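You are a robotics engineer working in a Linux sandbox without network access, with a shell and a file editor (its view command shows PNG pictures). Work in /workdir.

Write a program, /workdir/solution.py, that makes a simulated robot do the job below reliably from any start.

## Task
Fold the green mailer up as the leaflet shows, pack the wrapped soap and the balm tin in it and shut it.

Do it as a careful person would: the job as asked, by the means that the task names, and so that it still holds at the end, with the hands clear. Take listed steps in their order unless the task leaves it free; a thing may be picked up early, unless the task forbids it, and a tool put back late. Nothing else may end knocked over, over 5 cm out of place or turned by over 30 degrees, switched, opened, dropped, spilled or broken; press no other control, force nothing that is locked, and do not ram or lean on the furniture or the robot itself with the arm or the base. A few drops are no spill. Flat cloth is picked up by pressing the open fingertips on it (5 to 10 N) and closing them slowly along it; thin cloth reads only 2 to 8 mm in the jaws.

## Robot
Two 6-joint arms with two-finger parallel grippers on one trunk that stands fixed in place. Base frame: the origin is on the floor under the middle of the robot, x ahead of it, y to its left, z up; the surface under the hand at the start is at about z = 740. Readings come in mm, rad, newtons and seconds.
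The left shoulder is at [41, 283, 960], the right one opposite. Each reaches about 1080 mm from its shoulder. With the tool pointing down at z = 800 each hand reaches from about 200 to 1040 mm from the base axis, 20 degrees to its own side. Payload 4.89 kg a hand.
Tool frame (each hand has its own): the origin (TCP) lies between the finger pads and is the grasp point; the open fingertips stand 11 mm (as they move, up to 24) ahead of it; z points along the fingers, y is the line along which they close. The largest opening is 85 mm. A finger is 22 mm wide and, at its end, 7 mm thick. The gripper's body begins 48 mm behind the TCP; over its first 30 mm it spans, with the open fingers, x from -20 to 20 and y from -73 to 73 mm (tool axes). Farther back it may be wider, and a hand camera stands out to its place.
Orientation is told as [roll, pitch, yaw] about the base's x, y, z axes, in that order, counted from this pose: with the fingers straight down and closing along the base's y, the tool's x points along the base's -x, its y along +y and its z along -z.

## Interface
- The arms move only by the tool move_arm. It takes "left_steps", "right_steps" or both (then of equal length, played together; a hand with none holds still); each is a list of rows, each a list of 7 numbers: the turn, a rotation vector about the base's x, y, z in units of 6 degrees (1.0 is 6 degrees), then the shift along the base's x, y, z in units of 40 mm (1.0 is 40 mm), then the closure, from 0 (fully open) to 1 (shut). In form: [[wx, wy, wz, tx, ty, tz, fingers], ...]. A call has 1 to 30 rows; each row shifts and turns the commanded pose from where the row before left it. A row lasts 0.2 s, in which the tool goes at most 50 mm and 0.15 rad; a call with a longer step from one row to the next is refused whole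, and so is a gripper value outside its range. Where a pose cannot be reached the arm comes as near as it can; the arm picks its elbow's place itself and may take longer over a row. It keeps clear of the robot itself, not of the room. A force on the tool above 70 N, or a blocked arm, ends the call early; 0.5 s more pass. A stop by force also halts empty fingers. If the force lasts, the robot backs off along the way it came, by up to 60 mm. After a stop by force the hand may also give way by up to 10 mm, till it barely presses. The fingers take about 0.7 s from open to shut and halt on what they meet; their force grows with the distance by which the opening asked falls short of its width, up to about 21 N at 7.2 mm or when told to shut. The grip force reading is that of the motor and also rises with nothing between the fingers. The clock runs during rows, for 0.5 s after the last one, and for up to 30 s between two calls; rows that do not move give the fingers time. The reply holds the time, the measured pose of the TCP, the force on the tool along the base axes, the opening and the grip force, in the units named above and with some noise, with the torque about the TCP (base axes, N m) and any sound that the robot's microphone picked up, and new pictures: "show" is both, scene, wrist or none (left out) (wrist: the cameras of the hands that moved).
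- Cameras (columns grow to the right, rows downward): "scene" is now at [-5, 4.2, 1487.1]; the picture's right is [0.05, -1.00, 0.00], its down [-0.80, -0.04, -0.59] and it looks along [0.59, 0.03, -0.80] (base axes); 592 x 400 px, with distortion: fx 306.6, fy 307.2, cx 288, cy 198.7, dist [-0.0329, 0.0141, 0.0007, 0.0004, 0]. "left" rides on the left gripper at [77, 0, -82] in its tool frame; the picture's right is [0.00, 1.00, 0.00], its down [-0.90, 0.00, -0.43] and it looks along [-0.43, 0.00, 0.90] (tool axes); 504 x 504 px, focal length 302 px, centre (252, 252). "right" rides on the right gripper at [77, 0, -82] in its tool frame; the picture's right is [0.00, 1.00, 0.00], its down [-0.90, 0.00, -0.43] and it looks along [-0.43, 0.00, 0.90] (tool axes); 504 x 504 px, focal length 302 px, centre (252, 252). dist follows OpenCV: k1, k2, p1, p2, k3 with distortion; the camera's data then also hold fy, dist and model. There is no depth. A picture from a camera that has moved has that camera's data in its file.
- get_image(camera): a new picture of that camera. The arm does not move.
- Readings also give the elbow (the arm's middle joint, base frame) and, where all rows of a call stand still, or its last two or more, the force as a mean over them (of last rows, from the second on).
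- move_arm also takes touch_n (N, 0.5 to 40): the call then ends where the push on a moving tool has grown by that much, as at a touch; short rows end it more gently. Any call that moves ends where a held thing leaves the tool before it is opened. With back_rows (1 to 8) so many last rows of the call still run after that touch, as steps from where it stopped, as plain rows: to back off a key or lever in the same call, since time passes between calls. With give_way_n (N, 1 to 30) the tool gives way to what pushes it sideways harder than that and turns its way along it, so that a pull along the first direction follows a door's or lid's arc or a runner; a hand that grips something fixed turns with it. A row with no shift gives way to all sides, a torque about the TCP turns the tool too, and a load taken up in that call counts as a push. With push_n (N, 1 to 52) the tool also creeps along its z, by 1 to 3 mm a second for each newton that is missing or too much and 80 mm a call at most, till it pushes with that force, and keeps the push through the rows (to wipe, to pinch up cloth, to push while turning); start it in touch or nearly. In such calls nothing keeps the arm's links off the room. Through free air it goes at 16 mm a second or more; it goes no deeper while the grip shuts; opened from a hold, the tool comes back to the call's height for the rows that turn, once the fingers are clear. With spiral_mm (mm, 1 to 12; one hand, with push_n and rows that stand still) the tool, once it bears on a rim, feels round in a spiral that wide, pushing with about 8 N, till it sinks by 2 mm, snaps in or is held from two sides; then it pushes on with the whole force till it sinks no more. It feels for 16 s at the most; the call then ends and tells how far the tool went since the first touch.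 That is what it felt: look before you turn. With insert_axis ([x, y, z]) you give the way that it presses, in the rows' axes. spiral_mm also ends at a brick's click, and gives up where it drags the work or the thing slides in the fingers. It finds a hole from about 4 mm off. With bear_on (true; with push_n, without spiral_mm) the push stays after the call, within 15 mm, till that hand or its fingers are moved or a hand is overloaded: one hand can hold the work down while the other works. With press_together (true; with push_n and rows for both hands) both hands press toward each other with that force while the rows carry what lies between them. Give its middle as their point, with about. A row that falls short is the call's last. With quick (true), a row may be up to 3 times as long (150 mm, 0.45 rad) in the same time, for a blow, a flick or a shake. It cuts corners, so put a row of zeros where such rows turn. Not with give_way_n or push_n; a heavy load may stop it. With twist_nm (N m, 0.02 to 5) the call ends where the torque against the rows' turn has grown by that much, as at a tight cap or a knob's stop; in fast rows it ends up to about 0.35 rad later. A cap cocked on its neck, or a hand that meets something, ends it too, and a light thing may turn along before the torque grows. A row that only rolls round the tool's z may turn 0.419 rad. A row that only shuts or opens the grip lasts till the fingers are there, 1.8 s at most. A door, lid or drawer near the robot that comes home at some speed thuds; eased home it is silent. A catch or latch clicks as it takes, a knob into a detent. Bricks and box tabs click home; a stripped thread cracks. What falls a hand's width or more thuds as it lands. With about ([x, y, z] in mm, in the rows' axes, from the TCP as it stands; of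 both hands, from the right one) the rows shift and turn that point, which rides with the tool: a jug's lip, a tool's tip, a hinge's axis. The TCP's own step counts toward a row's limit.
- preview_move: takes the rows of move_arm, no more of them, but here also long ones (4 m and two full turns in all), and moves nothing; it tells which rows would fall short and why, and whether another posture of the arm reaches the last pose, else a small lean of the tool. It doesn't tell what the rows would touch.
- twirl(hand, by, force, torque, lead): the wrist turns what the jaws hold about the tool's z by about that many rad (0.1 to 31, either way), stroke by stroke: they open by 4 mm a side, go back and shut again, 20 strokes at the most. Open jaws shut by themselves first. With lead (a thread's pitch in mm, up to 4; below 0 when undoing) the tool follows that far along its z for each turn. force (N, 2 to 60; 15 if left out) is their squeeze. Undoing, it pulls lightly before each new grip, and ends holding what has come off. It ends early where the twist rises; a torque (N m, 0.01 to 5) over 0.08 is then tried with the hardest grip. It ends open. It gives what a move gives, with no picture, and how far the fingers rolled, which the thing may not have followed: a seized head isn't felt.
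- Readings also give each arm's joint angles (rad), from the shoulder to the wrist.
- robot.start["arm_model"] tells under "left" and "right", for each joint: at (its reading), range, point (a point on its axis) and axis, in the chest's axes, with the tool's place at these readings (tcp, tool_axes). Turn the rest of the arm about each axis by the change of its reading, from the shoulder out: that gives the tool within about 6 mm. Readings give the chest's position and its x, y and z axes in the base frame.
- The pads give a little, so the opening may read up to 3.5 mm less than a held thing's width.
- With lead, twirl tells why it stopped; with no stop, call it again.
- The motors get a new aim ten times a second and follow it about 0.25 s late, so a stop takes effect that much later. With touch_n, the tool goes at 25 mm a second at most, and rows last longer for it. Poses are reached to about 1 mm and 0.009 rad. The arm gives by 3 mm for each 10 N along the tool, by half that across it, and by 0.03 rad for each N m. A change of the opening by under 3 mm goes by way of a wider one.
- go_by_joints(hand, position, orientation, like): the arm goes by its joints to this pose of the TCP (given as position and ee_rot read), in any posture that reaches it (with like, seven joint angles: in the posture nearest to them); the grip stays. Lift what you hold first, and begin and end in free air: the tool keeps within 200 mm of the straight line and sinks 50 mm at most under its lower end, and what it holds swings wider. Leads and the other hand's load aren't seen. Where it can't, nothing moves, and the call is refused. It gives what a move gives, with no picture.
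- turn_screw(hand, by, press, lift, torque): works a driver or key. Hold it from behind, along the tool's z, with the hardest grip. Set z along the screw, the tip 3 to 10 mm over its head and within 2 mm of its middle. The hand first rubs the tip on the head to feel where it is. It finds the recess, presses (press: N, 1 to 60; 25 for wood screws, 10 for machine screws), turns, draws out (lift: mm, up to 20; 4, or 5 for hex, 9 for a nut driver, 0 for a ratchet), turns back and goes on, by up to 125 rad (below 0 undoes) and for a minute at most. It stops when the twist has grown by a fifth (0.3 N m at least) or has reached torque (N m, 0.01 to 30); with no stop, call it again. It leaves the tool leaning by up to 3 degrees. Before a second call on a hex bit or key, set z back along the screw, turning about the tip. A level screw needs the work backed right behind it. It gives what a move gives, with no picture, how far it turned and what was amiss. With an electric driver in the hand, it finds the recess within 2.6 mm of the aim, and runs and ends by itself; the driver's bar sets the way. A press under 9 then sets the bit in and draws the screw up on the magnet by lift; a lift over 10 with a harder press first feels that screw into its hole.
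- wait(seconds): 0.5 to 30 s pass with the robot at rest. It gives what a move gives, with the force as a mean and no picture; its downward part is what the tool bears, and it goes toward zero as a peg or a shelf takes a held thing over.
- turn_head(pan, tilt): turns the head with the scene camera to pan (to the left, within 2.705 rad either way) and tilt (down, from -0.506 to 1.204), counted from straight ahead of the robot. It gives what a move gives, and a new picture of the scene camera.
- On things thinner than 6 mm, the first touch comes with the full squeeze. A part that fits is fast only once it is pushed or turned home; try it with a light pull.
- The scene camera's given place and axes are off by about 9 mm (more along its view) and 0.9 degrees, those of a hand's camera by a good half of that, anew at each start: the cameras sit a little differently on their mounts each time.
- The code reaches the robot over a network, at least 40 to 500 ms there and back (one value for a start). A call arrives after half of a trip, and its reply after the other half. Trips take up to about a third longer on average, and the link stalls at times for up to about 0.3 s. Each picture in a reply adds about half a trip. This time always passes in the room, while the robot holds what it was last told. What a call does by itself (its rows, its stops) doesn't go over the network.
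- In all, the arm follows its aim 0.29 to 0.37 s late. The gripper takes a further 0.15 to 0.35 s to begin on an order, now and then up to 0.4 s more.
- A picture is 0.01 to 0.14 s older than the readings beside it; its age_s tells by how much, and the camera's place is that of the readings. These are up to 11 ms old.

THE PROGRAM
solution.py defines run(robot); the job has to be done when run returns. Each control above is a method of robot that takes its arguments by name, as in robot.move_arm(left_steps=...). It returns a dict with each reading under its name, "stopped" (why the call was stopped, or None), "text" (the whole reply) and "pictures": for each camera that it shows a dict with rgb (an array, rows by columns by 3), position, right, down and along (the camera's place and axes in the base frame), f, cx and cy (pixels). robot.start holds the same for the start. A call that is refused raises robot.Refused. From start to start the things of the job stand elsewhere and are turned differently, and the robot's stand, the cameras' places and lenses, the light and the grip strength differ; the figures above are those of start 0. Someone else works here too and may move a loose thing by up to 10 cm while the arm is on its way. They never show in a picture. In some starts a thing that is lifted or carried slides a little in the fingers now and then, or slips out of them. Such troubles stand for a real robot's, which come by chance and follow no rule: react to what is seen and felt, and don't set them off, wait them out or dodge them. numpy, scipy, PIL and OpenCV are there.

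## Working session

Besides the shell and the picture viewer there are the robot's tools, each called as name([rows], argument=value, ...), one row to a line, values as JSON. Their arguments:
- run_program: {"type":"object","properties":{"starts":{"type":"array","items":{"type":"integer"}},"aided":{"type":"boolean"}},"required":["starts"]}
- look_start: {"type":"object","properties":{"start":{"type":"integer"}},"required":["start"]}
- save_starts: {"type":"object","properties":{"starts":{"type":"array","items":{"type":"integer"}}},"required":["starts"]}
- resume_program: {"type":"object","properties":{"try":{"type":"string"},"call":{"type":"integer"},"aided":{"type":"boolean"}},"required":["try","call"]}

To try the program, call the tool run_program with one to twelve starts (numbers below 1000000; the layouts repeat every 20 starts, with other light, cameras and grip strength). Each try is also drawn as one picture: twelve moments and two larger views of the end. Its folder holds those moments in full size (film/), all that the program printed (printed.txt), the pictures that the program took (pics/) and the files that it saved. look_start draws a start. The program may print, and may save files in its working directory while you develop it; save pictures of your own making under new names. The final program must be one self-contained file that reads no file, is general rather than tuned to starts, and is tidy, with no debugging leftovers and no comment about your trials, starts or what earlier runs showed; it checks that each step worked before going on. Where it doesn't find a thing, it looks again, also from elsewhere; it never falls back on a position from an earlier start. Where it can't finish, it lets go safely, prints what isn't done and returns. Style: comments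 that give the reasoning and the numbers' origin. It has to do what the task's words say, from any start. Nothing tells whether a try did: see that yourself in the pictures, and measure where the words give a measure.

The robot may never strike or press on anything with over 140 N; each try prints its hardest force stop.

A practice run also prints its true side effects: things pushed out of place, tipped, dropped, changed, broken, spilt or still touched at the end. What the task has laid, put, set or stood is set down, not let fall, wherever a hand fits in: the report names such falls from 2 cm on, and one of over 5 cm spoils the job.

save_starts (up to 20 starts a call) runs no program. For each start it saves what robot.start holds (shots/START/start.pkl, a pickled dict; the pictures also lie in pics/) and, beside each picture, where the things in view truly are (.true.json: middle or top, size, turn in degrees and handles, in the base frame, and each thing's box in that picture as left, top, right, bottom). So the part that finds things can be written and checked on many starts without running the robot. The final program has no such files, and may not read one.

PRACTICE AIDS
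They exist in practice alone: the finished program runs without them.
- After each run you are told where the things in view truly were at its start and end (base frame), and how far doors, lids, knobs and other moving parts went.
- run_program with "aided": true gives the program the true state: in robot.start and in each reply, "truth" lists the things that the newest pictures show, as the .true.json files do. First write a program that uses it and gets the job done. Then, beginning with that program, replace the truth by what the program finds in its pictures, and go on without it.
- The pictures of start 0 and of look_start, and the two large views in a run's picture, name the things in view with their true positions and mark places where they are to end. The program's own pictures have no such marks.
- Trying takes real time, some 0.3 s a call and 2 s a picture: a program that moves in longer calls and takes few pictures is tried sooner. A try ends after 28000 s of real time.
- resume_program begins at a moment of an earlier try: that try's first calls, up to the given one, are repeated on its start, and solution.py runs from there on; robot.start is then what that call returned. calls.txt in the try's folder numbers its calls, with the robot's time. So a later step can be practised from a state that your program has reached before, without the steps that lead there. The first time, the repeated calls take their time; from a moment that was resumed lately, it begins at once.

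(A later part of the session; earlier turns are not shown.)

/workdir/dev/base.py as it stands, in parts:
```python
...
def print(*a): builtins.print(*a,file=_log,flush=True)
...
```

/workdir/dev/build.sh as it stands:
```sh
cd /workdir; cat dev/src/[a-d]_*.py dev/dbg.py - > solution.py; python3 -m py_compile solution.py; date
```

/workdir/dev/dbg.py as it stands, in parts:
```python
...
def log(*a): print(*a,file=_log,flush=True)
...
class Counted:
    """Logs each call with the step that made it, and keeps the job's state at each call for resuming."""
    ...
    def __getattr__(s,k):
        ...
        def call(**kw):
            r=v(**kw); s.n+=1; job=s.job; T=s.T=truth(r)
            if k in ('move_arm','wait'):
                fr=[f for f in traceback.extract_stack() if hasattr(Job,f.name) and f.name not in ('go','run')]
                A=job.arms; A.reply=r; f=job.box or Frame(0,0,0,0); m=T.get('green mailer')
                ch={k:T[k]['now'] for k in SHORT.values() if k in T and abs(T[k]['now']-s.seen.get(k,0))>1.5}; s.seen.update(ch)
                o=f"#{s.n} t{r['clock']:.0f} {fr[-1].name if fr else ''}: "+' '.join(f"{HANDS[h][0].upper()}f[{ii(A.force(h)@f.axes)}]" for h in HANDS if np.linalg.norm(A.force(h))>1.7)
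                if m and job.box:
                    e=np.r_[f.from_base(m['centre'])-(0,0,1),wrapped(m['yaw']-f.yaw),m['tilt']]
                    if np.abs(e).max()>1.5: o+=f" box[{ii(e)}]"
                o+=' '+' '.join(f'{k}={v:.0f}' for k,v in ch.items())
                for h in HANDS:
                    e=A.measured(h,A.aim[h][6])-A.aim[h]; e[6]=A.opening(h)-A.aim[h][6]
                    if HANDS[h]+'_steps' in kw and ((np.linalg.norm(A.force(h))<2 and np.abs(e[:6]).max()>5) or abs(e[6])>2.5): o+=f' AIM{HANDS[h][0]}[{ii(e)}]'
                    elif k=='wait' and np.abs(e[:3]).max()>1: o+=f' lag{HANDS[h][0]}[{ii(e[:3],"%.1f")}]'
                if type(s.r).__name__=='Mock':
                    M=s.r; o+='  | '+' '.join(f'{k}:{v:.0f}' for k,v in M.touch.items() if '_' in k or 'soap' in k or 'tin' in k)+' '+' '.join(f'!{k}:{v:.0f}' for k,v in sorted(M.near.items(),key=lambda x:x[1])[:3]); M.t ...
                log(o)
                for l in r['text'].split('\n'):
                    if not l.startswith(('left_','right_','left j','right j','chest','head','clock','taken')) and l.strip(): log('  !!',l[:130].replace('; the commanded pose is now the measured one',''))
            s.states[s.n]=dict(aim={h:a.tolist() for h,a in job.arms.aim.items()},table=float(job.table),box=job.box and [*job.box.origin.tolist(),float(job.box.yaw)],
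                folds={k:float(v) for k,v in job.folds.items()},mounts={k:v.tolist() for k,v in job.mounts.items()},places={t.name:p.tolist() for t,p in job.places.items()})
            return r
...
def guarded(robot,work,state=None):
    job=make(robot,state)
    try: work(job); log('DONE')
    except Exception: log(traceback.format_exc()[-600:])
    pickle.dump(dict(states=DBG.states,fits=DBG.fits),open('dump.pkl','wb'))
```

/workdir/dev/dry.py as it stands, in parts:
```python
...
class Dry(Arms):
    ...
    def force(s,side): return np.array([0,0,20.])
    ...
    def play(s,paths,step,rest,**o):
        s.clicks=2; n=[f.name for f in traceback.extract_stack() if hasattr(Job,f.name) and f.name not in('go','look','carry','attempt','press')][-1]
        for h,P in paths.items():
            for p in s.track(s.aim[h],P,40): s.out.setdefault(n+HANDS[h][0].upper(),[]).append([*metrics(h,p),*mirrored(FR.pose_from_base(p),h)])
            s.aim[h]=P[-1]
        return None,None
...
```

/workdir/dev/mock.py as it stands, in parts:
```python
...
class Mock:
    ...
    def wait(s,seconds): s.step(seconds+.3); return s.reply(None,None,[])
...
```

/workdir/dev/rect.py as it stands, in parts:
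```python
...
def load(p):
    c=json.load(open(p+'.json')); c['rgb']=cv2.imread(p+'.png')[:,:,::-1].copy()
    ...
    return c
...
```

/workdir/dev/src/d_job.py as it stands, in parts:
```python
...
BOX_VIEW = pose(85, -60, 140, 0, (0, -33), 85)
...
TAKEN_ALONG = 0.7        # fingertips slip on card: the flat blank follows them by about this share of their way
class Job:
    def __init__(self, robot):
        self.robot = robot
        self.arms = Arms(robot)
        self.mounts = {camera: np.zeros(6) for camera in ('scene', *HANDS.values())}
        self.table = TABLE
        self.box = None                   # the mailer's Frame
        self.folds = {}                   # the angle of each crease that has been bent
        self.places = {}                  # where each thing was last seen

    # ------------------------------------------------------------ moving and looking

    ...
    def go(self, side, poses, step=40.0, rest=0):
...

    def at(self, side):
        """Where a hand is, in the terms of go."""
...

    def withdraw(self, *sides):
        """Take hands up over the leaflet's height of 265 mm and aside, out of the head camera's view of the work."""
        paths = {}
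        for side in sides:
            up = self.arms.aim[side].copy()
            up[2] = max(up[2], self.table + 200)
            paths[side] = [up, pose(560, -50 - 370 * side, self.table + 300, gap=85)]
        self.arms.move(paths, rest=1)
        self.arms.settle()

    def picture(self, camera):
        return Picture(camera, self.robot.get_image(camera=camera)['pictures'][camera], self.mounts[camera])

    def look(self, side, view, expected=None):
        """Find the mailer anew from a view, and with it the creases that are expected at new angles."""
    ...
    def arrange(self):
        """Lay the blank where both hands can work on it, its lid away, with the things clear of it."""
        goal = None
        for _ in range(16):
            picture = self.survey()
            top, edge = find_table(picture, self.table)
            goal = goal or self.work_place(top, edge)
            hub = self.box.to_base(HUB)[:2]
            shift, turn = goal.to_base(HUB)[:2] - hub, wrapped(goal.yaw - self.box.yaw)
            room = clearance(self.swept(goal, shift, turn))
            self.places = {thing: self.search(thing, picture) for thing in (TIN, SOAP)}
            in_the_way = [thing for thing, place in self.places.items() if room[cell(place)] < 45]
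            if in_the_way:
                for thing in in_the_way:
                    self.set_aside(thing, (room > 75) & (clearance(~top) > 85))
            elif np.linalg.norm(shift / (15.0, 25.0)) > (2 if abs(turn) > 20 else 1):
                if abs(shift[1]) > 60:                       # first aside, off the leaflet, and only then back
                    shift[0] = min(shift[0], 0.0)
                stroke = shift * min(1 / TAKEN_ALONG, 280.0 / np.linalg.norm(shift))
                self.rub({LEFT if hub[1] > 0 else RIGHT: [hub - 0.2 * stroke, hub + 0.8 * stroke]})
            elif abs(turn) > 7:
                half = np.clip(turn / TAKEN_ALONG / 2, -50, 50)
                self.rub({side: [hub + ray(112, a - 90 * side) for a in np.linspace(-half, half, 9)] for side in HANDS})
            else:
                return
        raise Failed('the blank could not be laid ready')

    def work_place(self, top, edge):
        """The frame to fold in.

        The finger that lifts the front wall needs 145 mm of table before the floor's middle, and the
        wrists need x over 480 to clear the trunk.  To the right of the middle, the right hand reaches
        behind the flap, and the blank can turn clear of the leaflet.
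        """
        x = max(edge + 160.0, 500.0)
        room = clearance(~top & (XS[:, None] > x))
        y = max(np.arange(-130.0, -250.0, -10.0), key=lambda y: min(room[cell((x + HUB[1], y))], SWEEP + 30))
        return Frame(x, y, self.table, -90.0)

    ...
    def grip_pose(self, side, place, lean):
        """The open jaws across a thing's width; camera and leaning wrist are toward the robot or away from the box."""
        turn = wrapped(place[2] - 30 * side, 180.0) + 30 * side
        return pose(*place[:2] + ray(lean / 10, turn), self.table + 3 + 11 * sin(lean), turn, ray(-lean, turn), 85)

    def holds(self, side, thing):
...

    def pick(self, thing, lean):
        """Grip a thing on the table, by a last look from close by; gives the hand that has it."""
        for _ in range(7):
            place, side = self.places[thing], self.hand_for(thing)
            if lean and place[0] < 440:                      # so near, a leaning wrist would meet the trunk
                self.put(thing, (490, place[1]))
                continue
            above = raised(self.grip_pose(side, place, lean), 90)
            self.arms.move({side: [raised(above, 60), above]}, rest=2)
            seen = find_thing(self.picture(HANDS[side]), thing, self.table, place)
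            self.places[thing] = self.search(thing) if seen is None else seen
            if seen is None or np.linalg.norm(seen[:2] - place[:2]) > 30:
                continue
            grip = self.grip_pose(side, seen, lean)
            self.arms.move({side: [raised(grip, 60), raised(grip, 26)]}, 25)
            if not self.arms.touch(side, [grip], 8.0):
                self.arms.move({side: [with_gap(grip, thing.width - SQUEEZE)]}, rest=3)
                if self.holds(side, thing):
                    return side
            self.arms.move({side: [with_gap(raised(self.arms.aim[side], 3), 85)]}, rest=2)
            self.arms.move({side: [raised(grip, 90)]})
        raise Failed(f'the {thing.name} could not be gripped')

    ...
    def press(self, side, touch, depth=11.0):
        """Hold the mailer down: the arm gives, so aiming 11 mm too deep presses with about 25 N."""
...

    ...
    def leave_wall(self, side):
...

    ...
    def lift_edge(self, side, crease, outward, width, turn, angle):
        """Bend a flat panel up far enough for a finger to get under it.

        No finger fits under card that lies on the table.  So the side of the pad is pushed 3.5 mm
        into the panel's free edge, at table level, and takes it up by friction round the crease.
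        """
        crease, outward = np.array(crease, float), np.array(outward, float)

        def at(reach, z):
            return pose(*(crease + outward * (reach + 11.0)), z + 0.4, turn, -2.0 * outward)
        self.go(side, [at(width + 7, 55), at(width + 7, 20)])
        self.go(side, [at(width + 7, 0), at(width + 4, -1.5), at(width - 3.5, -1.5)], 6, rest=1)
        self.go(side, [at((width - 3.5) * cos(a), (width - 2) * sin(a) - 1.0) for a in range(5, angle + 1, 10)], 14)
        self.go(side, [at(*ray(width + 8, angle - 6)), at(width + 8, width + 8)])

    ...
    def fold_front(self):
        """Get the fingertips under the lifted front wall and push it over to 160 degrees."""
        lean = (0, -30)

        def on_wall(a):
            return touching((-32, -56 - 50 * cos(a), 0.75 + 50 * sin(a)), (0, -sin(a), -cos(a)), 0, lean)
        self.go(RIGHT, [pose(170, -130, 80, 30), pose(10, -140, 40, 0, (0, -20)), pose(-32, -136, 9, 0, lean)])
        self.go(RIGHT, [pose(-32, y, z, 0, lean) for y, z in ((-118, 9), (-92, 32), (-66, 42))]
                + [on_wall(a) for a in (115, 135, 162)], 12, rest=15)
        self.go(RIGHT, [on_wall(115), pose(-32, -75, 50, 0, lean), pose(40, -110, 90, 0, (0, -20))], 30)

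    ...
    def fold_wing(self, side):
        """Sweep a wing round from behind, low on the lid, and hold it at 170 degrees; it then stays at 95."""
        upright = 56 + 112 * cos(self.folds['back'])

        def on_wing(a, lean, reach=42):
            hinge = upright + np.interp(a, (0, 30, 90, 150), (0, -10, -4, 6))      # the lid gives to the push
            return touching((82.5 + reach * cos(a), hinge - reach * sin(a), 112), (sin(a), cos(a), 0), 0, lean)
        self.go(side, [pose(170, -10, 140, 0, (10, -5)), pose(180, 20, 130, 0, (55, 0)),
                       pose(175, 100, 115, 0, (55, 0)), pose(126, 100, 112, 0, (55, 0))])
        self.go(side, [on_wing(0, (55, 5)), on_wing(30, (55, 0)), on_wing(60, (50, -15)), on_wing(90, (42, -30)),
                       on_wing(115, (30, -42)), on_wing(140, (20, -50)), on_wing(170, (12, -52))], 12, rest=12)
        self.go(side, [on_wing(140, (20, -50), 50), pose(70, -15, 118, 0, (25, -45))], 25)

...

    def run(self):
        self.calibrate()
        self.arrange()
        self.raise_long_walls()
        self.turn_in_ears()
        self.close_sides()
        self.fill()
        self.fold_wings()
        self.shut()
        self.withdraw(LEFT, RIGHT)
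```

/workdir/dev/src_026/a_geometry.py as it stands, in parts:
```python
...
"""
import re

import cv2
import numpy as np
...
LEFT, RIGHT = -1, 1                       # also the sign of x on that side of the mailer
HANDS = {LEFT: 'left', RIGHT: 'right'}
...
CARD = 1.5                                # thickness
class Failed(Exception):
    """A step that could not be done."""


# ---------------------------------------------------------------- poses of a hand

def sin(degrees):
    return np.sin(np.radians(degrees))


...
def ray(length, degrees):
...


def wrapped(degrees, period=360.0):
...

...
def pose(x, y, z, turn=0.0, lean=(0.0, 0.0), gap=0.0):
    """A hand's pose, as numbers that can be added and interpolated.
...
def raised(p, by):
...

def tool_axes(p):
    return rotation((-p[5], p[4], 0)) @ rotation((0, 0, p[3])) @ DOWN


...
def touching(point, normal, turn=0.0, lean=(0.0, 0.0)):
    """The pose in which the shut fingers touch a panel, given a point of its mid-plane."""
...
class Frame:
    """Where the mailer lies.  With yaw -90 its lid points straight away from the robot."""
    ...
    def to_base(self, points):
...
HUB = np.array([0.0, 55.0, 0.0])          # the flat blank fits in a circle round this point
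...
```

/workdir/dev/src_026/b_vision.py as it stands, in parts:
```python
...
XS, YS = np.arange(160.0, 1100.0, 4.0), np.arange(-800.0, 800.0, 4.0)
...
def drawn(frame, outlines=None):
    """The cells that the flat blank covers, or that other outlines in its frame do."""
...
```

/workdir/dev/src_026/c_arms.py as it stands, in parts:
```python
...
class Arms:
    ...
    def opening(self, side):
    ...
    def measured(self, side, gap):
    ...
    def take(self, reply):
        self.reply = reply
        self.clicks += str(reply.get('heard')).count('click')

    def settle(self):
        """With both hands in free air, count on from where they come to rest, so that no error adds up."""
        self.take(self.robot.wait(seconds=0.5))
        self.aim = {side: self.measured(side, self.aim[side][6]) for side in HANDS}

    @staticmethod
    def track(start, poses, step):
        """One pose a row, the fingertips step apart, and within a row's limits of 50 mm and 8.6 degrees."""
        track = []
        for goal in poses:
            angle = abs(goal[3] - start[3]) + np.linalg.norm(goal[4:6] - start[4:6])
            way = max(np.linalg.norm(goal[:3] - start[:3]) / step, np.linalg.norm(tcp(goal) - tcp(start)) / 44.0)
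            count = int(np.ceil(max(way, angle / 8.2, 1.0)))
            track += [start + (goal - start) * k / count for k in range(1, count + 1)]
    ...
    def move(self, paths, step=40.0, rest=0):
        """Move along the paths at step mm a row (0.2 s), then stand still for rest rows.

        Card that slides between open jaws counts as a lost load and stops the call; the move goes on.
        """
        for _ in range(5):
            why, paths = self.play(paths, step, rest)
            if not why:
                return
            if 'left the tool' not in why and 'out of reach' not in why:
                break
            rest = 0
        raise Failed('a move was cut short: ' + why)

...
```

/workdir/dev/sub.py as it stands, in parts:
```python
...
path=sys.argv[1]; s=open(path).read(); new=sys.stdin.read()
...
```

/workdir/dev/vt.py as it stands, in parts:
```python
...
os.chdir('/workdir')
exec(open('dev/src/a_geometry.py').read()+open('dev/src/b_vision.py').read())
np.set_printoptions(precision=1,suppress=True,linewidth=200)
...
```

```bash
cd /workdir/dev; python3 - <<'EOF'
p='src/d_job.py'; s=open(p).read()
s=s.replace("pose(70, -15, 118, 0, (25, -45))","pose(65, -15, 118, 0, (8, -38))")
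s=s.replace("pose(10, -140, 40, 0, (0, -20))","pose(0, -140, 40, 0, (0, -10))")
open(p,'w').write(s)
EOF
python3 dry.py "[(509,-194,-97),(509,-194,-83),(520,-200,-97),(505,-180,-97)]"; grep -h 'rub' -A1 ../runs/026_*/log.txt | grep -v '^--' | cut -c1-130 | head -70
```

```text
== (509, -194, -97)
close_sidesR           u 172 D 185..332 x 217 q6 116 sing 0.97 [ 87 -58 112   0   0 -32]
hold_wallR             u 171 D 178..239 x 214 q6 12 sing 0.99 [ 88 -60  95   0   0 -32]
leave_wallR            u 175 D 179..201 x 219 q6 11 sing 0.99 [ 88 -55  85   0   0 -32]
fold_wingR             u 172 D 172..441 x 222 q6 48 sing 0.62 [ 71  19 112   0  30 -42]
shutR                  u 175 D 185..268 x 217 q6 32 sing 0.99 [ 87 -58 112   0   0 -32]
== (509, -194, -83)
fold_frontR            u 166 D 169..372 x 158 q6 107 sing 0.99 [ -32 -136    9    0    0  -30]
close_sidesR           u 169 D 180..396 x 229 q6 125 sing 0.97 [ 87 -57 112   0   0 -32]
hold_wallR             u 166 D 172..247 x 226 q6 10 sing 0.99 [ 88 -60  95   0   0 -32]
leave_wallR            u 171 D 175..203 x 231 q6 10 sing 0.99 [ 88 -55  85   0   0 -32]
shutR                  u 169 D 180..278 x 229 q6 51 sing 0.99 [ 87 -57 112   0   0 -32]
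== (520, -200, -97)
hold_wallR             u 178 D 184..247 x 225 q6 11 sing 0.99 [ 88 -60  95   0   0 -32]
fold_wingR             u 183 D 183..454 x 233 q6 48 sing 0.62 [ 71  19 112   0  30 -42]
== (505, -180, -97)
fold_earsR             u 183 D 185..398 x 222 q6 96 sing 0.70 [ 96 -18  12   0  40 -20]
hold_wallR             u 176 D 183..242 x 210 q6 15 sing 0.99 [ 88 -60  95   0   0 -32]
leave_wallR            u 180 D 184..205 x 215 q6 14 sing 0.99 [ 88 -55  85   0   0 -32]
fold_wingR             u 172 D 172..432 x 223 q6 47 sing 0.62 [ 78  17 112   0  34 -38]
#40 t90 rub:  
#41 t92 rub: Rf[-3,0,11] 
#42 t97 rub: Rf[-4,4,13] box[150,-127,0,2,0] 
#43 t98 rub:  box[151,-127,0,2,0] 
#44 t102 withdraw:  box[151,-127,0,2,0] 
#48 t110 rub:  
#49 t112 rub: Rf[-4,-1,12] 
#50 t115 rub: Rf[4,-3,10] box[-32,35,0,0,0] 
#51 t116 rub:  box[-33,36,0,0,0] 
#52 t120 withdraw:  box[-33,36,0,0,0] 
#56 t129 rub:  box[1,2,0,0,0] 
#57 t130 rub: Lf[-1,2,13] Rf[-3,2,13] box[1,2,0,0,0] 
#58 t135 rub: Lf[-2,6,13] Rf[2,-6,13] box[-21,-8,0,-44,0] 
#59 t136 rub:  box[-21,-8,0,-44,0] 
#60 t141 withdraw:  box[-21,-8,0,-44,0] 
#64 t149 rub:  box[0,2,0,1,0] 
#65 t150 rub: Rf[-4,-5,17] box[0,2,0,1,0] 
#66 t153 rub: Rf[5,-1,16] box[-33,7,0,0,0] 
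#67 t154 rub:  box[-35,7,0,0,0] 
#68 t158 withdraw:  box[-35,7,0,0,0] 
#72 t167 rub:  
#73 t168 rub: Lf[-3,2,12] Rf[-1,-2,10] 
#74 t173 rub: Lf[-5,2,12] Rf[4,-2,7] box[-16,7,0,-39,0] 
#75 t174 rub:  box[-16,7,0,-40,0] 
#76 t179 withdraw:  box[-16,7,0,-40,0] 
#80 t187 rub:  box[-2,1,0,0,0] 
#81 t189 rub: Lf[1,-1,9] Rf[0,-4,12] box[-2,1,0,0,0] 
#82 t194 rub: Lf[-3,-2,12] Rf[4,2,12] box[-47,10,0,-46,0] 
#83 t195 rub:  box[-48,10,0,-46,0] 
#84 t200 withdraw:  box[-48,10,0,-46,0] 
#40 t78 rub:  
#41 t79 rub: Lf[2,-2,10] 
#42 t85 rub: Lf[-4,0,10] box[153,-13,0,1,0] 
#43 t86 rub:  box[153,-14,0,1,0] 
#44 t90 withdraw:  box[153,-14,0,1,0] 
#48 t97 rub:  
#49 t98 rub: Rf[1,-3,11] 
#50 t101 rub: Rf[-4,1,11] box[46,-17,0,0,0] 
#51 t102 rub:  box[46,-17,0,0,0] 
#52 t105 withdraw:  box[46,-17,0,0,0] 
#56 t112 rub:  
#57 t113 rub: Lf[0,-2,7] Rf[1,-2,10] 
#58 t116 rub: Lf[0,4,8] Rf[2,-5,9] box[12,2,0,14,0] 
#59 t117 rub:  box[12,2,0,15,0] 
#60 t120 withdraw:  box[12,2,0,15,0] 
#40 t75 rub:  
#41 t76 rub: Rf[4,-2,16] 
#42 t77 rub: Rf[0,-1,3] box[-4,5,-1,0,0] 
  !! stops so far: 1, the hardest at 70 N
#43 t79 rub:  box[-4,5,-1,0,0] 
  !! stops so far: 1, the hardest at 70 N
#48 t88 rub:  
  !! stops so far: 1, the hardest at 70 N
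#49 t90 rub: Rf[3,-3,13] 
  !! stops so far: 1, the hardest at 70 N
#50 t91 rub: Rf[0,0,3] box[-7,7,-1,0,0] 
  !! stops so far: 2, the hardest at 70 N
#51 t92 rub:  box[-7,7,-1,0,0] 
  !! stops so far: 2, the hardest at 70 N
#56 t102 rub:  
  !! stops so far: 2, the hardest at 70 N
#57 t104 rub: Rf[2,0,12] 
  !! stops so far: 2, the hardest at 70 N
#58 t106 rub: Rf[4,-5,15] box[-30,35,-1,0,0] 
  !! stops so far: 2, the hardest at 70 N
#59 t107 rub:  box[-29,36,-1,0,0] 
  !! stops so far: 2, the hardest at 70 N
#64 t117 rub:  
  !! stops so far: 2, the hardest at 70 N
#65 t119 rub: Lf[-1,1,9] Rf[2,-4,16] 
```

```bash
cd /workdir; sed -n 36,44p runs/026_start5/calls.txt | cut -c1-100; grep -n 'FIT' runs/026_start5/log.txt | head -5 | cut -c1-200; python3 - <<'EOF'
import pickle
D=pickle.load(open('runs/026_start5/dump.pkl','rb')); print(D['states'][39]); print(D['states'][41]['aim'])
EOF
```

```text
36 75.9 s move_arm
37 77.1 s wait
38 78.3 s turn_head
39 78.7 s get_image
40 82.6 s move_arm
41 84.0 s move_arm
42 89.8 s move_arm
43 91.0 s move_arm
44 95.4 s move_arm
3:  FIT0 n=211 moved[-0.7,0.1;-0.7] err[-13.2,-13.4,0.7]  0.1s
16:  FIT1 n=1163 moved[-13.2,-13.0;0.1] err[0.0,-0.3,0.6]  table 740.3 scene[-4.0,-5.7,9.4,0.3,-0.5,0.2] left[5.3,-3.3,4.0,-0.5,0.2,0.3] right[-4.7,-3.5,-3.6,0.3,0.4,0.3] 2.1s
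19:  FIT2 n=209 moved[0.1,0.5;-0.6] err[0.1,-0.2,0.6]  0.1s
35:  FIT3 n=208 moved[0.1,0.4;-0.6] err[0.1,-0.2,0.6]  0.1s
44:  FIT4 n=210 moved[0.3,-0.1;0.2] err[-0.2,-0.5,-0.2]  0.1s
{'aim': {-1: [560.0220493301937, 320.2000220493375, 1040.5753440903713, 0.0572957795130823, -0.1145915017282167, -0.00011459153992539922, 85.0], 1: [559.5779507028803, -419.79995590134695, 1040.5753440903713, -0.11459155902616465, 0.11459132984094979, -0.00022918296525926813, 85.0]}, 'table': 740.2998830801946, 'box': [637.0581978183225, 134.77488344638968, 740.2998830801946, -183.57508053003806], 'folds': {}, 'mounts': {'scene': [-4.000674201032016, -5.713032342497613, 9.430866207887144, 0.29011531498309, -0.5482173781039744, 0.15532282123253255], 'left': [5.26469870888239, -3.2763728140356245, 4.0052531123123964, -0.5363363815767841, 0.1767408685198759, 0.28341906375100445], 'right': [-4.707486964618363, -3.4649618575815624, -3.6230606271805654, 0.3080019317028453, 0.3597092342856249, 0.2987296383764799]}, 'places': {'balm tin': [728.0, -400.0, 0.0], 'wrapped soap': [675.5, 441.5, 8.0]}}
{-1: [651.506304045265, 132.98877374809211, 736.7998830801946, 0.0, 0.0, 0.0, 0.0], 1: [559.5779507028803, -419.79995590134695, 1040.5753440903713, -0.11459155902616465, 0.11459132984094979, -0.00022918296525926813, 85.0]}
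```

```bash
cd /workdir; grep -c 'stops so far' runs/026_*/log.txt; grep -m3 -n -B1 'stops so far' runs/026_start19/log.txt | cut -c1-100; python3 - <<'EOF' > /tmp/st.txt
import pickle
D=pickle.load(open('runs/026_start19/dump.pkl','rb')); print(dict(D['states'][39],n=39))
EOF
cat > dev/state.py <<'EOF'
import pickle,sys
D=pickle.load(open(f'/workdir/runs/{sys.argv[1]}/dump.pkl','rb')); n=int(sys.argv[2]); print(dict(D['states'][n],n=n))
EOF
sh dev/build.sh <<EOF
STATE=$(python3 dev/state.py 026_start19 39)
def work(job):
    A=job.arms
    def where():
        A.take(job.robot.wait(seconds=0.5)); m=DBG.T['green mailer']; return Frame(*m['centre'][:2],job.table,m['yaw'])
    for name,turn,lean,gap,depth,step in (('base',0,0,0,5,12.5),('lean15',0,15,0,5,12.5),('lean-15',0,-15,0,5,12.5),('turn90',90,0,0,5,12.5),('gap40',0,0,40,5,12.5),('gap80',0,0,80,5,12.5),('t90gap60',90,0,60,5,12.5),('t90lean20',90,20,0,5,12.5),('lean30',0,30,0,5,12.5),('d2.5',0,0,0,2.5,12.5)):
        for d in (1,-1):
            f=where(); hub=f.to_base(HUB)[:2]+(0,-20); ln=(lean*d,0)
            if lean*d<0: ln=(max(lean*d,-15),0)
            P=[touching((*(hub+(t*d,0)),job.table+CARD/2),(0,0,1),turn-90,ln) for t in (-10,70)]
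            P=[np.r_[p[:2],p[2]-depth,turn,ln,gap] for p in P]
            A.move({RIGHT:[raised(P[0],40),raised(P[0],18)]},rest=2); A.move({RIGHT:P[:1]},6); f0=A.force(RIGHT)
            why,_=A.play({RIGHT:P},step,0); f1=A.force(RIGHT); went=A.aim[RIGHT][0]-P[0][0]
            A.move({RIGHT:[raised(A.aim[RIGHT],20)]},10)
            g=where(); log('RES',name,d,'x %.0f'%hub[0],f0,f1,'went %.0f'%went,(g.to_base(HUB)-f.to_base(HUB))[:2],'%.1f'%(g.yaw-f.yaw),'STOP' if why else '')
def run(robot): guarded(robot,work,STATE)
EOF
```

```text
runs/026_start1/log.txt:0
runs/026_start12/log.txt:0
runs/026_start19/log.txt:91
runs/026_start2/log.txt:0
runs/026_start4/log.txt:96
runs/026_start5/log.txt:35
40-#42 t77 rub: Rf[0,-1,3] box[-4,5,-1,0,0] 
41:  !! stops so far: 1, the hardest at 70 N
--
43-#43 t79 rub:  box[-4,5,-1,0,0] 
44:  !! stops so far: 1, the hardest at 70 N
45-#44 t82 withdraw:  box[-4,5,-1,0,0] 
46:  !! stops so far: 1, the hardest at 70 N
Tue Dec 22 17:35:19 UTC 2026
```

resume_program(try="026_start19", call=39, aided=true)

```text
start 19: the program ran to its end; ended at 259 s after 124 calls; force stops 4, the hardest at 70 N; side effects: none; picture: runs/027_start19/film.png
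truly, at the start (base frame, mm): green mailer middle [441.0, -97.0, 741.0], turned -127.0 degrees; wrapped soap middle [487.0, 280.0, 750.0], turned -167.0 degrees; green mailer inside top [445.0, -100.0, 742.0], turned -127.0 degrees; balm tin middle [375.0, -429.0, 749.0], turned 52.0 degrees; green mailer left inner wall middle [556.0, 56.0, 741.0], turned to 0.0 degrees (shut 90.0, open 0.0); green mailer left wall top middle [535.0, 29.0, 741.0], turned to 0.0 degrees (shut 90.0, open 0.0); green mailer left outer wall middle [515.0, 1.0, 741.0], turned to -0.0 degrees (shut 90.0, open 0.0); green mailer left front ear middle [440.0, 45.0, 741.0], turned to -0.0 degrees (shut 90.0, open 0.0); green mailer left back ear middle [578.0, -58.0, 741.0], turned to 0.0 degrees (shut 90.0, open 0.0); green mailer front wall middle [371.0, -45.0, 741.0], turned to 0.0 degrees (shut 90.0, open 0.0); green mailer left lid wing middle [646.0, -117.0, 741.0], turned to 0.0 degrees (shut 90.0, open 0.0); leaflet middle [790.0, 312.0, 873.0], turned -74.0 degrees; green mailer back wall middle [512.0, -150.0, 741.0], turned to -0.0 degrees (shut 90.0, open 0.0); green mailer tuck flap middle [649.0, -252.0, 741.0], turned to -0.0 degrees (shut 90.0, open 0.0); green mailer right lid wing middle [519.0, -288.0, 741.0], turned to 0.0 degrees (shut 90.0, open 0.0); green mailer lid middle [582.0, -202.0, 741.0], turned to -0.0 degrees (shut 90.0, open 0.0)
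truly, at the end (base frame, mm): green mailer middle [315.0, -99.0, 741.0], turned -116.0 degrees; wrapped soap middle [487.0, 280.0, 750.0], turned -167.0 degrees; green mailer inside top [319.0, -101.0, 742.0], turned -116.0 degrees; green mailer right outer wall middle [261.0, -210.0, 741.0], turned to 0.0 degrees (shut 90.0, open 0.0); green mailer back wall middle [395.0, -138.0, 741.0], turned to 0.0 degrees (shut 90.0, open 0.0); green mailer front wall middle [237.0, -61.0, 741.0], turned to 0.2 degrees (shut 90.0, open 0.0); green mailer right back ear middle [343.0, -239.0, 741.0], turned to 1.0 degrees (shut 90.0, open 0.0); green mailer right wall top middle [246.0, -241.0, 741.0], turned to 0.0 degrees (shut 90.0, open 0.0); green mailer right front ear middle [188.0, -163.0, 741.0], turned to -0.2 degrees (shut 90.0, open 0.0); green mailer right inner wall middle [232.0, -271.0, 741.0], turned to -0.0 degrees (shut 90.0, open 0.0); green mailer left outer wall middle [369.0, 11.0, 741.0], turned to 0.0 degrees (shut 90.0, open 0.0); green mailer lid middle [473.0, -176.0, 741.0], turned to -0.0 degrees (shut 90.0, open 0.0); green mailer left back ear middle [443.0, -35.0, 741.0], turned to 0.8 degrees (shut 90.0, open 0.0); green mailer left front ear middle [287.0, 40.0, 741.0], turned to 0.4 degrees (shut 90.0, open 0.0); green mailer right lid wing middle [427.0, -272.0, 741.0], turned to 0.6 degrees (shut 90.0, open 0.0); green mailer left wall top middle [384.0, 42.0, 741.0], turned to 0.0 degrees (shut 90.0, open 0.0)
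truly, parts that move: green mailer left inner wall turns from 90 (shut) to 0 (open) degrees: 0 at the start, 0 to 0 on the way, -0 at the end; green mailer left wall top turns from 90 (shut) to 0 (open) degrees: 0 at the start, 0 to 0 on the way, 0 at the end; green mailer left outer wall turns from 90 (shut) to 0 (open) degrees: -0 at the start, -0 to 0.3 on the way, 0 at the end; green mailer left front ear turns from 90 (shut) to 0 (open) degrees: -0 at the start, -0 to 0.4 on the way, 0.4 at the end; green mailer left back ear turns from 90 (shut) to 0 (open) degrees: 0 at the start, 0 to 1 on the way, 0.8 at the end; green mailer front wall turns from 90 (shut) to 0 (open) degrees: 0 at the start, 0 to 0.5 on the way, 0.2 at the end; green mailer left lid wing turns from 90 (shut) to 0 (open) degrees: 0 at the start, 0 to 0.8 on the way, 0.8 at the end; green mailer back wall turns from 90 (shut) to 0 (open) degrees: -0 at the start, -0 to 0.1 on the way, 0 at the end
```

```bash
cd /workdir; d=runs/$(ls runs | tail -1); grep RES $d/log.txt; tail -3 $d/log.txt
```

```text
RES base 1 x 485 [-3.4 -0.4 17.5] [-5.7 -0.3 15.2] went 80 [68.6 -1.1] -7.0 
RES base -1 x 554 [-5.1  0.9 13.9] [ 4.1 -1.1 12.5] went -80 [-78.4  -0.1] 4.0 
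RES lean15 1 x 475 [-6.3 -1.1 17.6] [-5.9  1.  13.9] went 80 [78.7 -0.4] -2.0 
RES lean15 -1 x 554 [-2.8 -1.3 12.6] [ 4.   0.2 10.4] went -80 [-80.4   0.5] 6.0 
RES lean-15 1 x 473 [-2.7  0.9 14.5] [-0.1  0.1  1.2] went 17 [12.  0.] 0.0 STOP
RES lean-15 -1 x 485 [-2.  -1.6 13.5] [ 5.1 -0.3 13.3] went -80 [-78.9  -1.5] 8.0 
RES turn90 1 x 407 [-1.  -2.2 16.2] [-0.4 -0.2  0.7] went 13 [4. 1.] 0.0 STOP
RES turn90 -1 x 411 [-2.3 -0.9 14.1] [ 7.  -0.5 14.1] went -80 [-46.1  -0.3] 2.0 
RES gap40 1 x 364 [-5.9 -1.  18.3] [-0.7  0.9  4.1] went 16 [11.4 -0.1] 1.0 STOP
RES gap40 -1 x 376 [-2.8 -0.1 14.6] [ 7.5  0.  14.3] went -80 [-11.4   1.1] -1.0 
RES gap80 1 x 364 [-4.3 -0.7 13.3] [-1.8 -0.2  7.4] went 80 [63.8  1.7] 2.0 
RES gap80 -1 x 428 [-3.2 -0.3 10.4] [2.7 0.5 6.6] went -80 [-61.2   0.4] -3.0 
RES t90gap60 1 x 367 [-0.5 -2.5 11.9] [-4.6 -0.8 12.5] went 80 [39.8  1.7] 2.0 
RES t90gap60 -1 x 407 [-0.7 -1.3 11.7] [ 5.4 -0.5 10.1] went -80 [-41.8   1.3] -2.0 
RES t90lean20 1 x 365 [-2.2 -0.7  9.2] [-4.4  0.5 11.1] went 80 [75.1  1.6] -4.0 
RES t90lean20 -1 x 440 [-1.2 -0.6  7. ] [ 6.9 -0.4 12. ] went -80 [-74.   -0.3] 2.0 
RES lean30 1 x 366 [-1.1 -1.5 14.1] [-5.3  1.7 14.3] went 80 [79.5  1.5] -3.0 
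RES lean30 -1 x 446 [-0.9 -1.2 12.5] [ 4.4  0.6 10.1] went -80 [-81.2   0. ] 6.0 
RES d2.5 1 x 364 [-1.3 -0.1  7.2] [-0.4 -1.1  2.4] went 7 [2. 0.] 0.0 STOP
RES d2.5 -1 x 366 [-0.9  0.   8. ] [ 3.  -0.5  5.4] went -80 [-2.  0.] 0.0 
  !! stops so far: 4, the hardest at 70 N
RES d2.5 -1 x 366 [-0.9  0.   8. ] [ 3.  -0.5  5.4] went -80 [-2.  0.] 0.0 
DONE
```

```bash
cd /workdir/dev
python3 - <<'EOF'
exec(open('vt.py').read())
m=drawn(Frame(600,0,0,0)); r,c=np.nonzero(m); print(XS[r].mean()-600,YS[c].mean())
import os; os.chdir('/workdir/dev')
p='src/a_geometry.py'; s=open(p).read()
s=s.replace('''    """A step that could not be done."""
''','''    """A step that could not be done."""


class Stopped(Failed):
    """A move that the robot broke off."""
''')
open(p,'w').write(s)
p='src/c_arms.py'; s=open(p).read()
s=s[:s.index('    def settle')]+s[s.index('    @staticmethod'):]
s=s.replace("raise Failed('a move was cut short: ' + why)","raise Stopped('a move was cut short: ' + why)")
open(p,'w').write(s)
p='src/d_job.py'; s=open(p).read()
s=s.replace("        self.arms.settle()\n","")
s=re.sub(r'TAKEN_ALONG = .*\n','',s)
s=s.replace("""            elif np.linalg.norm(shift / (15.0, 25.0)) > (2 if abs(turn) > 20 else 1):
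                if abs(shift[1]) > 60:                       # first aside, off the leaflet, and only then back
                    shift[0] = min(shift[0], 0.0)
                stroke = shift * min(1 / TAKEN_ALONG, 280.0 / np.linalg.norm(shift))
                self.rub({LEFT if hub[1] > 0 else RIGHT: [hub - 0.2 * stroke, hub + 0.8 * stroke]})
            elif abs(turn) > 7:
                half = np.clip(turn / TAKEN_ALONG / 2, -50, 50)
                self.rub({side: [hub + ray(112, a - 90 * side) for a in np.linspace(-half, half, 9)] for side in HANDS})
""","""            elif np.linalg.norm(shift) > (25 if abs(turn) > 20 else 15):
                if abs(shift[1]) > 60:                       # first aside, off the leaflet, and only then back
                    shift[0] = min(shift[0], 0.0)
                self.rub({LEFT if hub[1] > 60 else RIGHT: [hub, hub + shift]})
            elif abs(turn) > 6:
                half = np.clip(turn / 2, -45, 45)
                self.rub({side: [hub + ray(112, a - 90 * side) for a in np.linspace(-half, half, 9)] for side in HANDS})
""")
s=s.replace("wrists need x over 480 to clear","wrists need x over 500 to clear").replace("max(edge + 160.0, 500.0)","max(edge + 160.0, 520.0)")
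s=s.replace("""        self.go(side, [at(width + 7, 55), at(width + 7, 20)])
        self.go(side, [at(width + 7, 0), at(width + 4, -1.5), at(width - 3.5, -1.5)], 6, rest=1)
""","""        self.go(side, [at(width + 7, z) for z in (55, 25, 12, 6)])
        self.go(side, [at(width + 6, 0), at(width + 3, -1.5), at(width - 3.5, -1.5)], 2.2, rest=1)
""")
s=s.replace("""        self.places = {}                  # where each thing was last seen
""","""        self.places = {}                  # where each thing was last seen
        self.carried = {}                 # the thing that each hand has taken last
""")
s=s.replace("""                if self.holds(side, thing):
                    return side
""","""                if self.holds(side, thing):
                    self.carried[side] = thing
                    return side
""")
open(p,'w').write(s)
EOF
python3 sub.py src/d_job.py <<'EOF'
    def attempt(self, step, side, view, expected, least):
        """Do a folding step, up to three times, till its creases are seen to stand at least so far."""
        for _ in range(3):
            try:
                step()
            except Stopped:
                self.back_out(side)
            self.look(side, view, expected)
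            if all(self.folds[name] >= least for name in expected):
                return
        raise Failed('would not fold: ' + ', '.join(expected))

    def rub(self, strokes):
        """Draw the flat blank over the table under shut fingertips, along lists of x, y at 60 mm/s.

        They are aimed 5 mm too deep, for about 12 N.  The wrist leans 15 degrees ahead: upright fingers
        would judder over the card, like chalk that is pushed over a board.
        """
        paths = {}
        for side, points in strokes.items():
            headings = np.degrees(np.arctan2(*np.gradient(points, axis=0).T[::-1]))
            paths[side] = [pose(x, y, self.table + CARD + 11 * sin(15) - 5, easy_turn(side, heading), ray(15, heading))
                           for (x, y), heading in zip(points, headings)]
        self.arms.move({side: [raised(path[0], 180), raised(path[0], 18)] for side, path in paths.items()})
        self.arms.move({side: path[:1] for side, path in paths.items()}, 5)
        self.arms.play(paths, 12.5, 0)
        self.arms.move({side: [raised(self.arms.aim[side], 20)] for side in paths}, 10)

    def lock(self, side):
        """Press the ridge flat with the palm till both tabs click, which takes 30 to 45 N.

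        A full pinch brings the tabs over their slots, but only while the ridge bears little; and the
        load reaches the ridge only once the pinch on the 6.5 mm wall is eased.  So the two alternate.
        Leaning 32 degrees keeps the fingertips off the floor.
        """
        self.arms.clicks = 0
        z = 8.0
        self.go(side, [pose(88.2, 15, z, 0, (0, -32), 6)], 3, rest=2)
        for newtons, gap in 3 * ((5, 0), (30, 0), (42, 6), (50, 10), (50, 0), (50, 6), (5, 6)):
            z -= (newtons - self.arms.force(side)[2]) / 3.0  # the arm gives 1 mm for about 3 N
            self.go(side, [pose(88.2, 15, z, 0, (0, -32), gap)], 3, rest=4)
            if self.arms.clicks >= 2:
                self.folds.update({f'{HANDS[side]} {part}': 90 for part in ('outer wall', 'ridge', 'inner wall')})
                return
        raise Failed(f'the tabs of the {HANDS[side]} wall did not click')

    def shut(self):
        # The holder presses on the left wall's outer edge, where the wing passes it by.
        touch = pose(97, -18, 68.5, 90, (13, -32))
        self.go(LEFT, [touch + pose(25, -40, 40), touch + pose(8, 0, 20)])
        self.press(LEFT, touch, 9)
        self.leave_wall(RIGHT)
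        self.look(RIGHT, BOX_VIEW)
        self.folds['flap'] = 88                              # it will be hidden; a lid that is not tucked springs up
        self.attempt(self.tuck_lid, RIGHT, BOX_VIEW, {'lid': 90}, 80)
        self.go(LEFT, [self.at(LEFT) + pose(3, 0, 12), touch + pose(40, -20, 60)], 10)
        self.withdraw(LEFT)
        self.look(RIGHT, BOX_VIEW, {'lid': 90})
        if self.folds['lid'] < 80:
            raise Failed('the lid sprang open again')
        self.withdraw(RIGHT)
EOF
python3 - <<'EOF'
p='/workdir/dev/src/d_job.py'; s=open(p).read()
s=s[:s.index('    def run(self):')]+'''    def give_up(self):
        """Set down what is still held, let go of the card and take the hands away."""
        for side in HANDS:
            with suppress(Failed, self.robot.Refused):
                if side in self.carried and self.holds(side, self.carried[side]):
                    self.arms.touch(side, [raised(self.arms.aim[side], self.table - self.arms.aim[side][2])], 4.0)
                self.back_out(side)
                self.withdraw(side)


def run(robot):
    job = Job(robot)
    steps = [('find the mailer', job.calibrate), ('lay it ready', job.arrange),
             ('raise the front and back wall', job.raise_long_walls), ('turn in the ears', job.turn_in_ears),
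             ('fold and lock the side walls', job.close_sides), ('pack the tin and the soap', job.fill),
             ('fold the wings', job.fold_wings), ('shut the lid', job.shut)]
    for done, (_, step) in enumerate(steps):
        try:
            step()
        except (Failed, robot.Refused) as why:
            print(f'Stopped, as {why}.  Not done: ' + ', '.join(name for name, _ in steps[done:]) + '.')
            return job.give_up()
    print('The mailer is folded, packed and shut.')
'''
s=s.replace('''    def picture(self, camera):
''','''    def back_out(self, side):
        """Free whatever is between the jaws, and draw the hand back along its fingers."""
        here = self.arms.measured(side, min(self.arms.opening(side) + 12.0, 85.0))
        self.arms.move({side: [raised(here, 1)]}, 6, rest=2)
        self.arms.move({side: [here - pose(*80 * tool_axes(here)[:, 2])]}, 15)

    def picture(self, camera):
''')
s=s.replace("turn = wrapped(place[2] - 30 * side, 180.0) + 30 * side","turn = easy_turn(side, place[2])")
open(p,'w').write(s)
p='/workdir/dev/src/a_geometry.py'; s=open(p).read()
s=s.replace("import re\n","import re\nfrom contextlib import suppress\n")
s=s.replace('''def tool_axes(p):''','''def easy_turn(side, heading):
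    """Of a hand's two turns along a heading, the one that has its camera toward the robot or away from the other hand."""
    return wrapped(heading - 30 * side, 180.0) + 30 * side


def tool_axes(p):''')
open(p,'w').write(s)
p='/workdir/dev/dbg.py'; s=open(p).read()
s+='''
_run=run
def whole(robot):
    global DBG, Job
    DBG=Counted(robot); init=Job.__init__
    def made(s,r): init(s,r); DBG.job=s
    Job.__init__=made; gu=Job.give_up
    def give(s): log('GIVE UP',traceback.format_exc()[-500:]); gu(s)
    Job.give_up=give
    try: _run(DBG); log('END')
    except Exception: log(traceback.format_exc()[-600:])
    pickle.dump(dict(states=DBG.states,fits=DBG.fits),open('dump.pkl','wb'))

'''
s=s.replace("and l.strip():","and l.strip() and 'stops so far' not in l:")
open(p,'w').write(s)
EOF
cd /workdir/dev; timeout 500 python3 local.py "-((560,40,170),)" x "job.survey()" "job.arrange()" 2>&1 | grep -v ': *|* *$' | cut -c1-170 | tail -32
```

```text
0.0 59.069257858353986
#27 t44 rub: Rf[0,0,14] box[-1,8,0,0,0]   | r_pad-base:5 
#28 t46 rub: Rf[3,-2,11] box[-24,17,0,0,0]   | r_pad-base:14 
#29 t47 rub:  box[-24,17,0,0,0]   |  
#30 t51 withdraw:  box[-24,17,0,0,0]   |  
  FIT4 n=212 moved[0.7,0.1;-1.0] err[-0.6,7.7,0.0]  0.1s
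  balm tin by scene: [ 449. -516.    0.] true [450.0, -524.3, 749.0] -0.0 tilt 0
  wrapped soap by scene: [433.5 309.5  37. ] true [431.0, 300.0, 750.0] -143.0 tilt 0
#33 t55 rub:  box[-1,8,0,0,0]   |  
#34 t57 rub: Lf[0,0,15] Rf[0,0,15] box[-1,8,0,0,0]   | l_pad-base:5 r_pad-L:4 
#35 t61 rub: Lf[-5,-3,16] Rf[5,3,14] box[49,35,0,49,0]   | l_pad-base:10 r_pad-L:19 l_pad-F:14 
#36 t62 rub:  box[49,35,0,49,0]   |  
#37 t66 withdraw:  box[49,35,0,49,0]   |  
  FIT5 n=210 moved[1.4,-0.9;0.1] err[5.8,5.3,0.2]  0.1s
  balm tin by scene: [ 449. -516.    0.] true [450.0, -524.3, 749.0] -0.0 tilt 0
  wrapped soap by scene: [433.5 309.5  37. ] true [431.0, 300.0, 750.0] -143.0 tilt 0
#40 t70 rub:  box[6,5,0,0,0]   |  
#41 t72 rub: Lf[0,0,14] Rf[0,0,15] box[6,5,0,0,0]   | r_pad-B:2 r_pad-rbe:2 l_pad-lo:4 
#42 t75 rub: Lf[-5,3,15] Rf[4,-3,15] box[44,21,0,42,0]   | r_pad-B:10 r_pad-rbe:2 l_pad-lo:16 r_pad-L:12 r_pad-rw:6 
#43 t76 rub:  box[44,21,0,43,0]   |  
#44 t80 withdraw:  box[44,21,0,43,0]   |  
  FIT6 n=209 moved[0.2,-1.5;0.5] err[7.9,0.5,0.2]  0.1s
  balm tin by scene: [ 449. -516.    0.] true [450.0, -524.3, 749.0] -0.0 tilt 0
  wrapped soap by scene: [433.5 309.5  37. ] true [431.0, 300.0, 750.0] -143.0 tilt 0
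#47 t84 rub:  box[8,0,0,0,0]   |  
#48 t86 rub: Lf[0,0,15] Rf[0,0,15] box[8,0,0,0,0]   | r_pad-rbe:4 l_pad-lo:4 
#49 t88 rub: Lf[-1,5,15] Rf[1,-4,14] box[15,2,0,7,0]   | r_pad-rbe:5 l_pad-lo:4 
#50 t90 rub:  box[15,2,0,7,0]   |  
#51 t93 withdraw:  box[15,2,0,7,0]   |  
  FIT7 n=208 moved[-1.0,-2.3;-1.2] err[7.8,-0.5,0.2]  0.1s
  balm tin by scene: [ 449. -516.    0.] true [450.0, -524.3, 749.0] -0.0 tilt 0
  wrapped soap by scene: [433.5 309.5  37. ] true [431.0, 300.0, 750.0] -143.0 tilt 0
real 31 s
```

```bash
cd /workdir
printf 'def run(robot): whole(robot)\n' | sh dev/build.sh
```

```text
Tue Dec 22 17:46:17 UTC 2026
```

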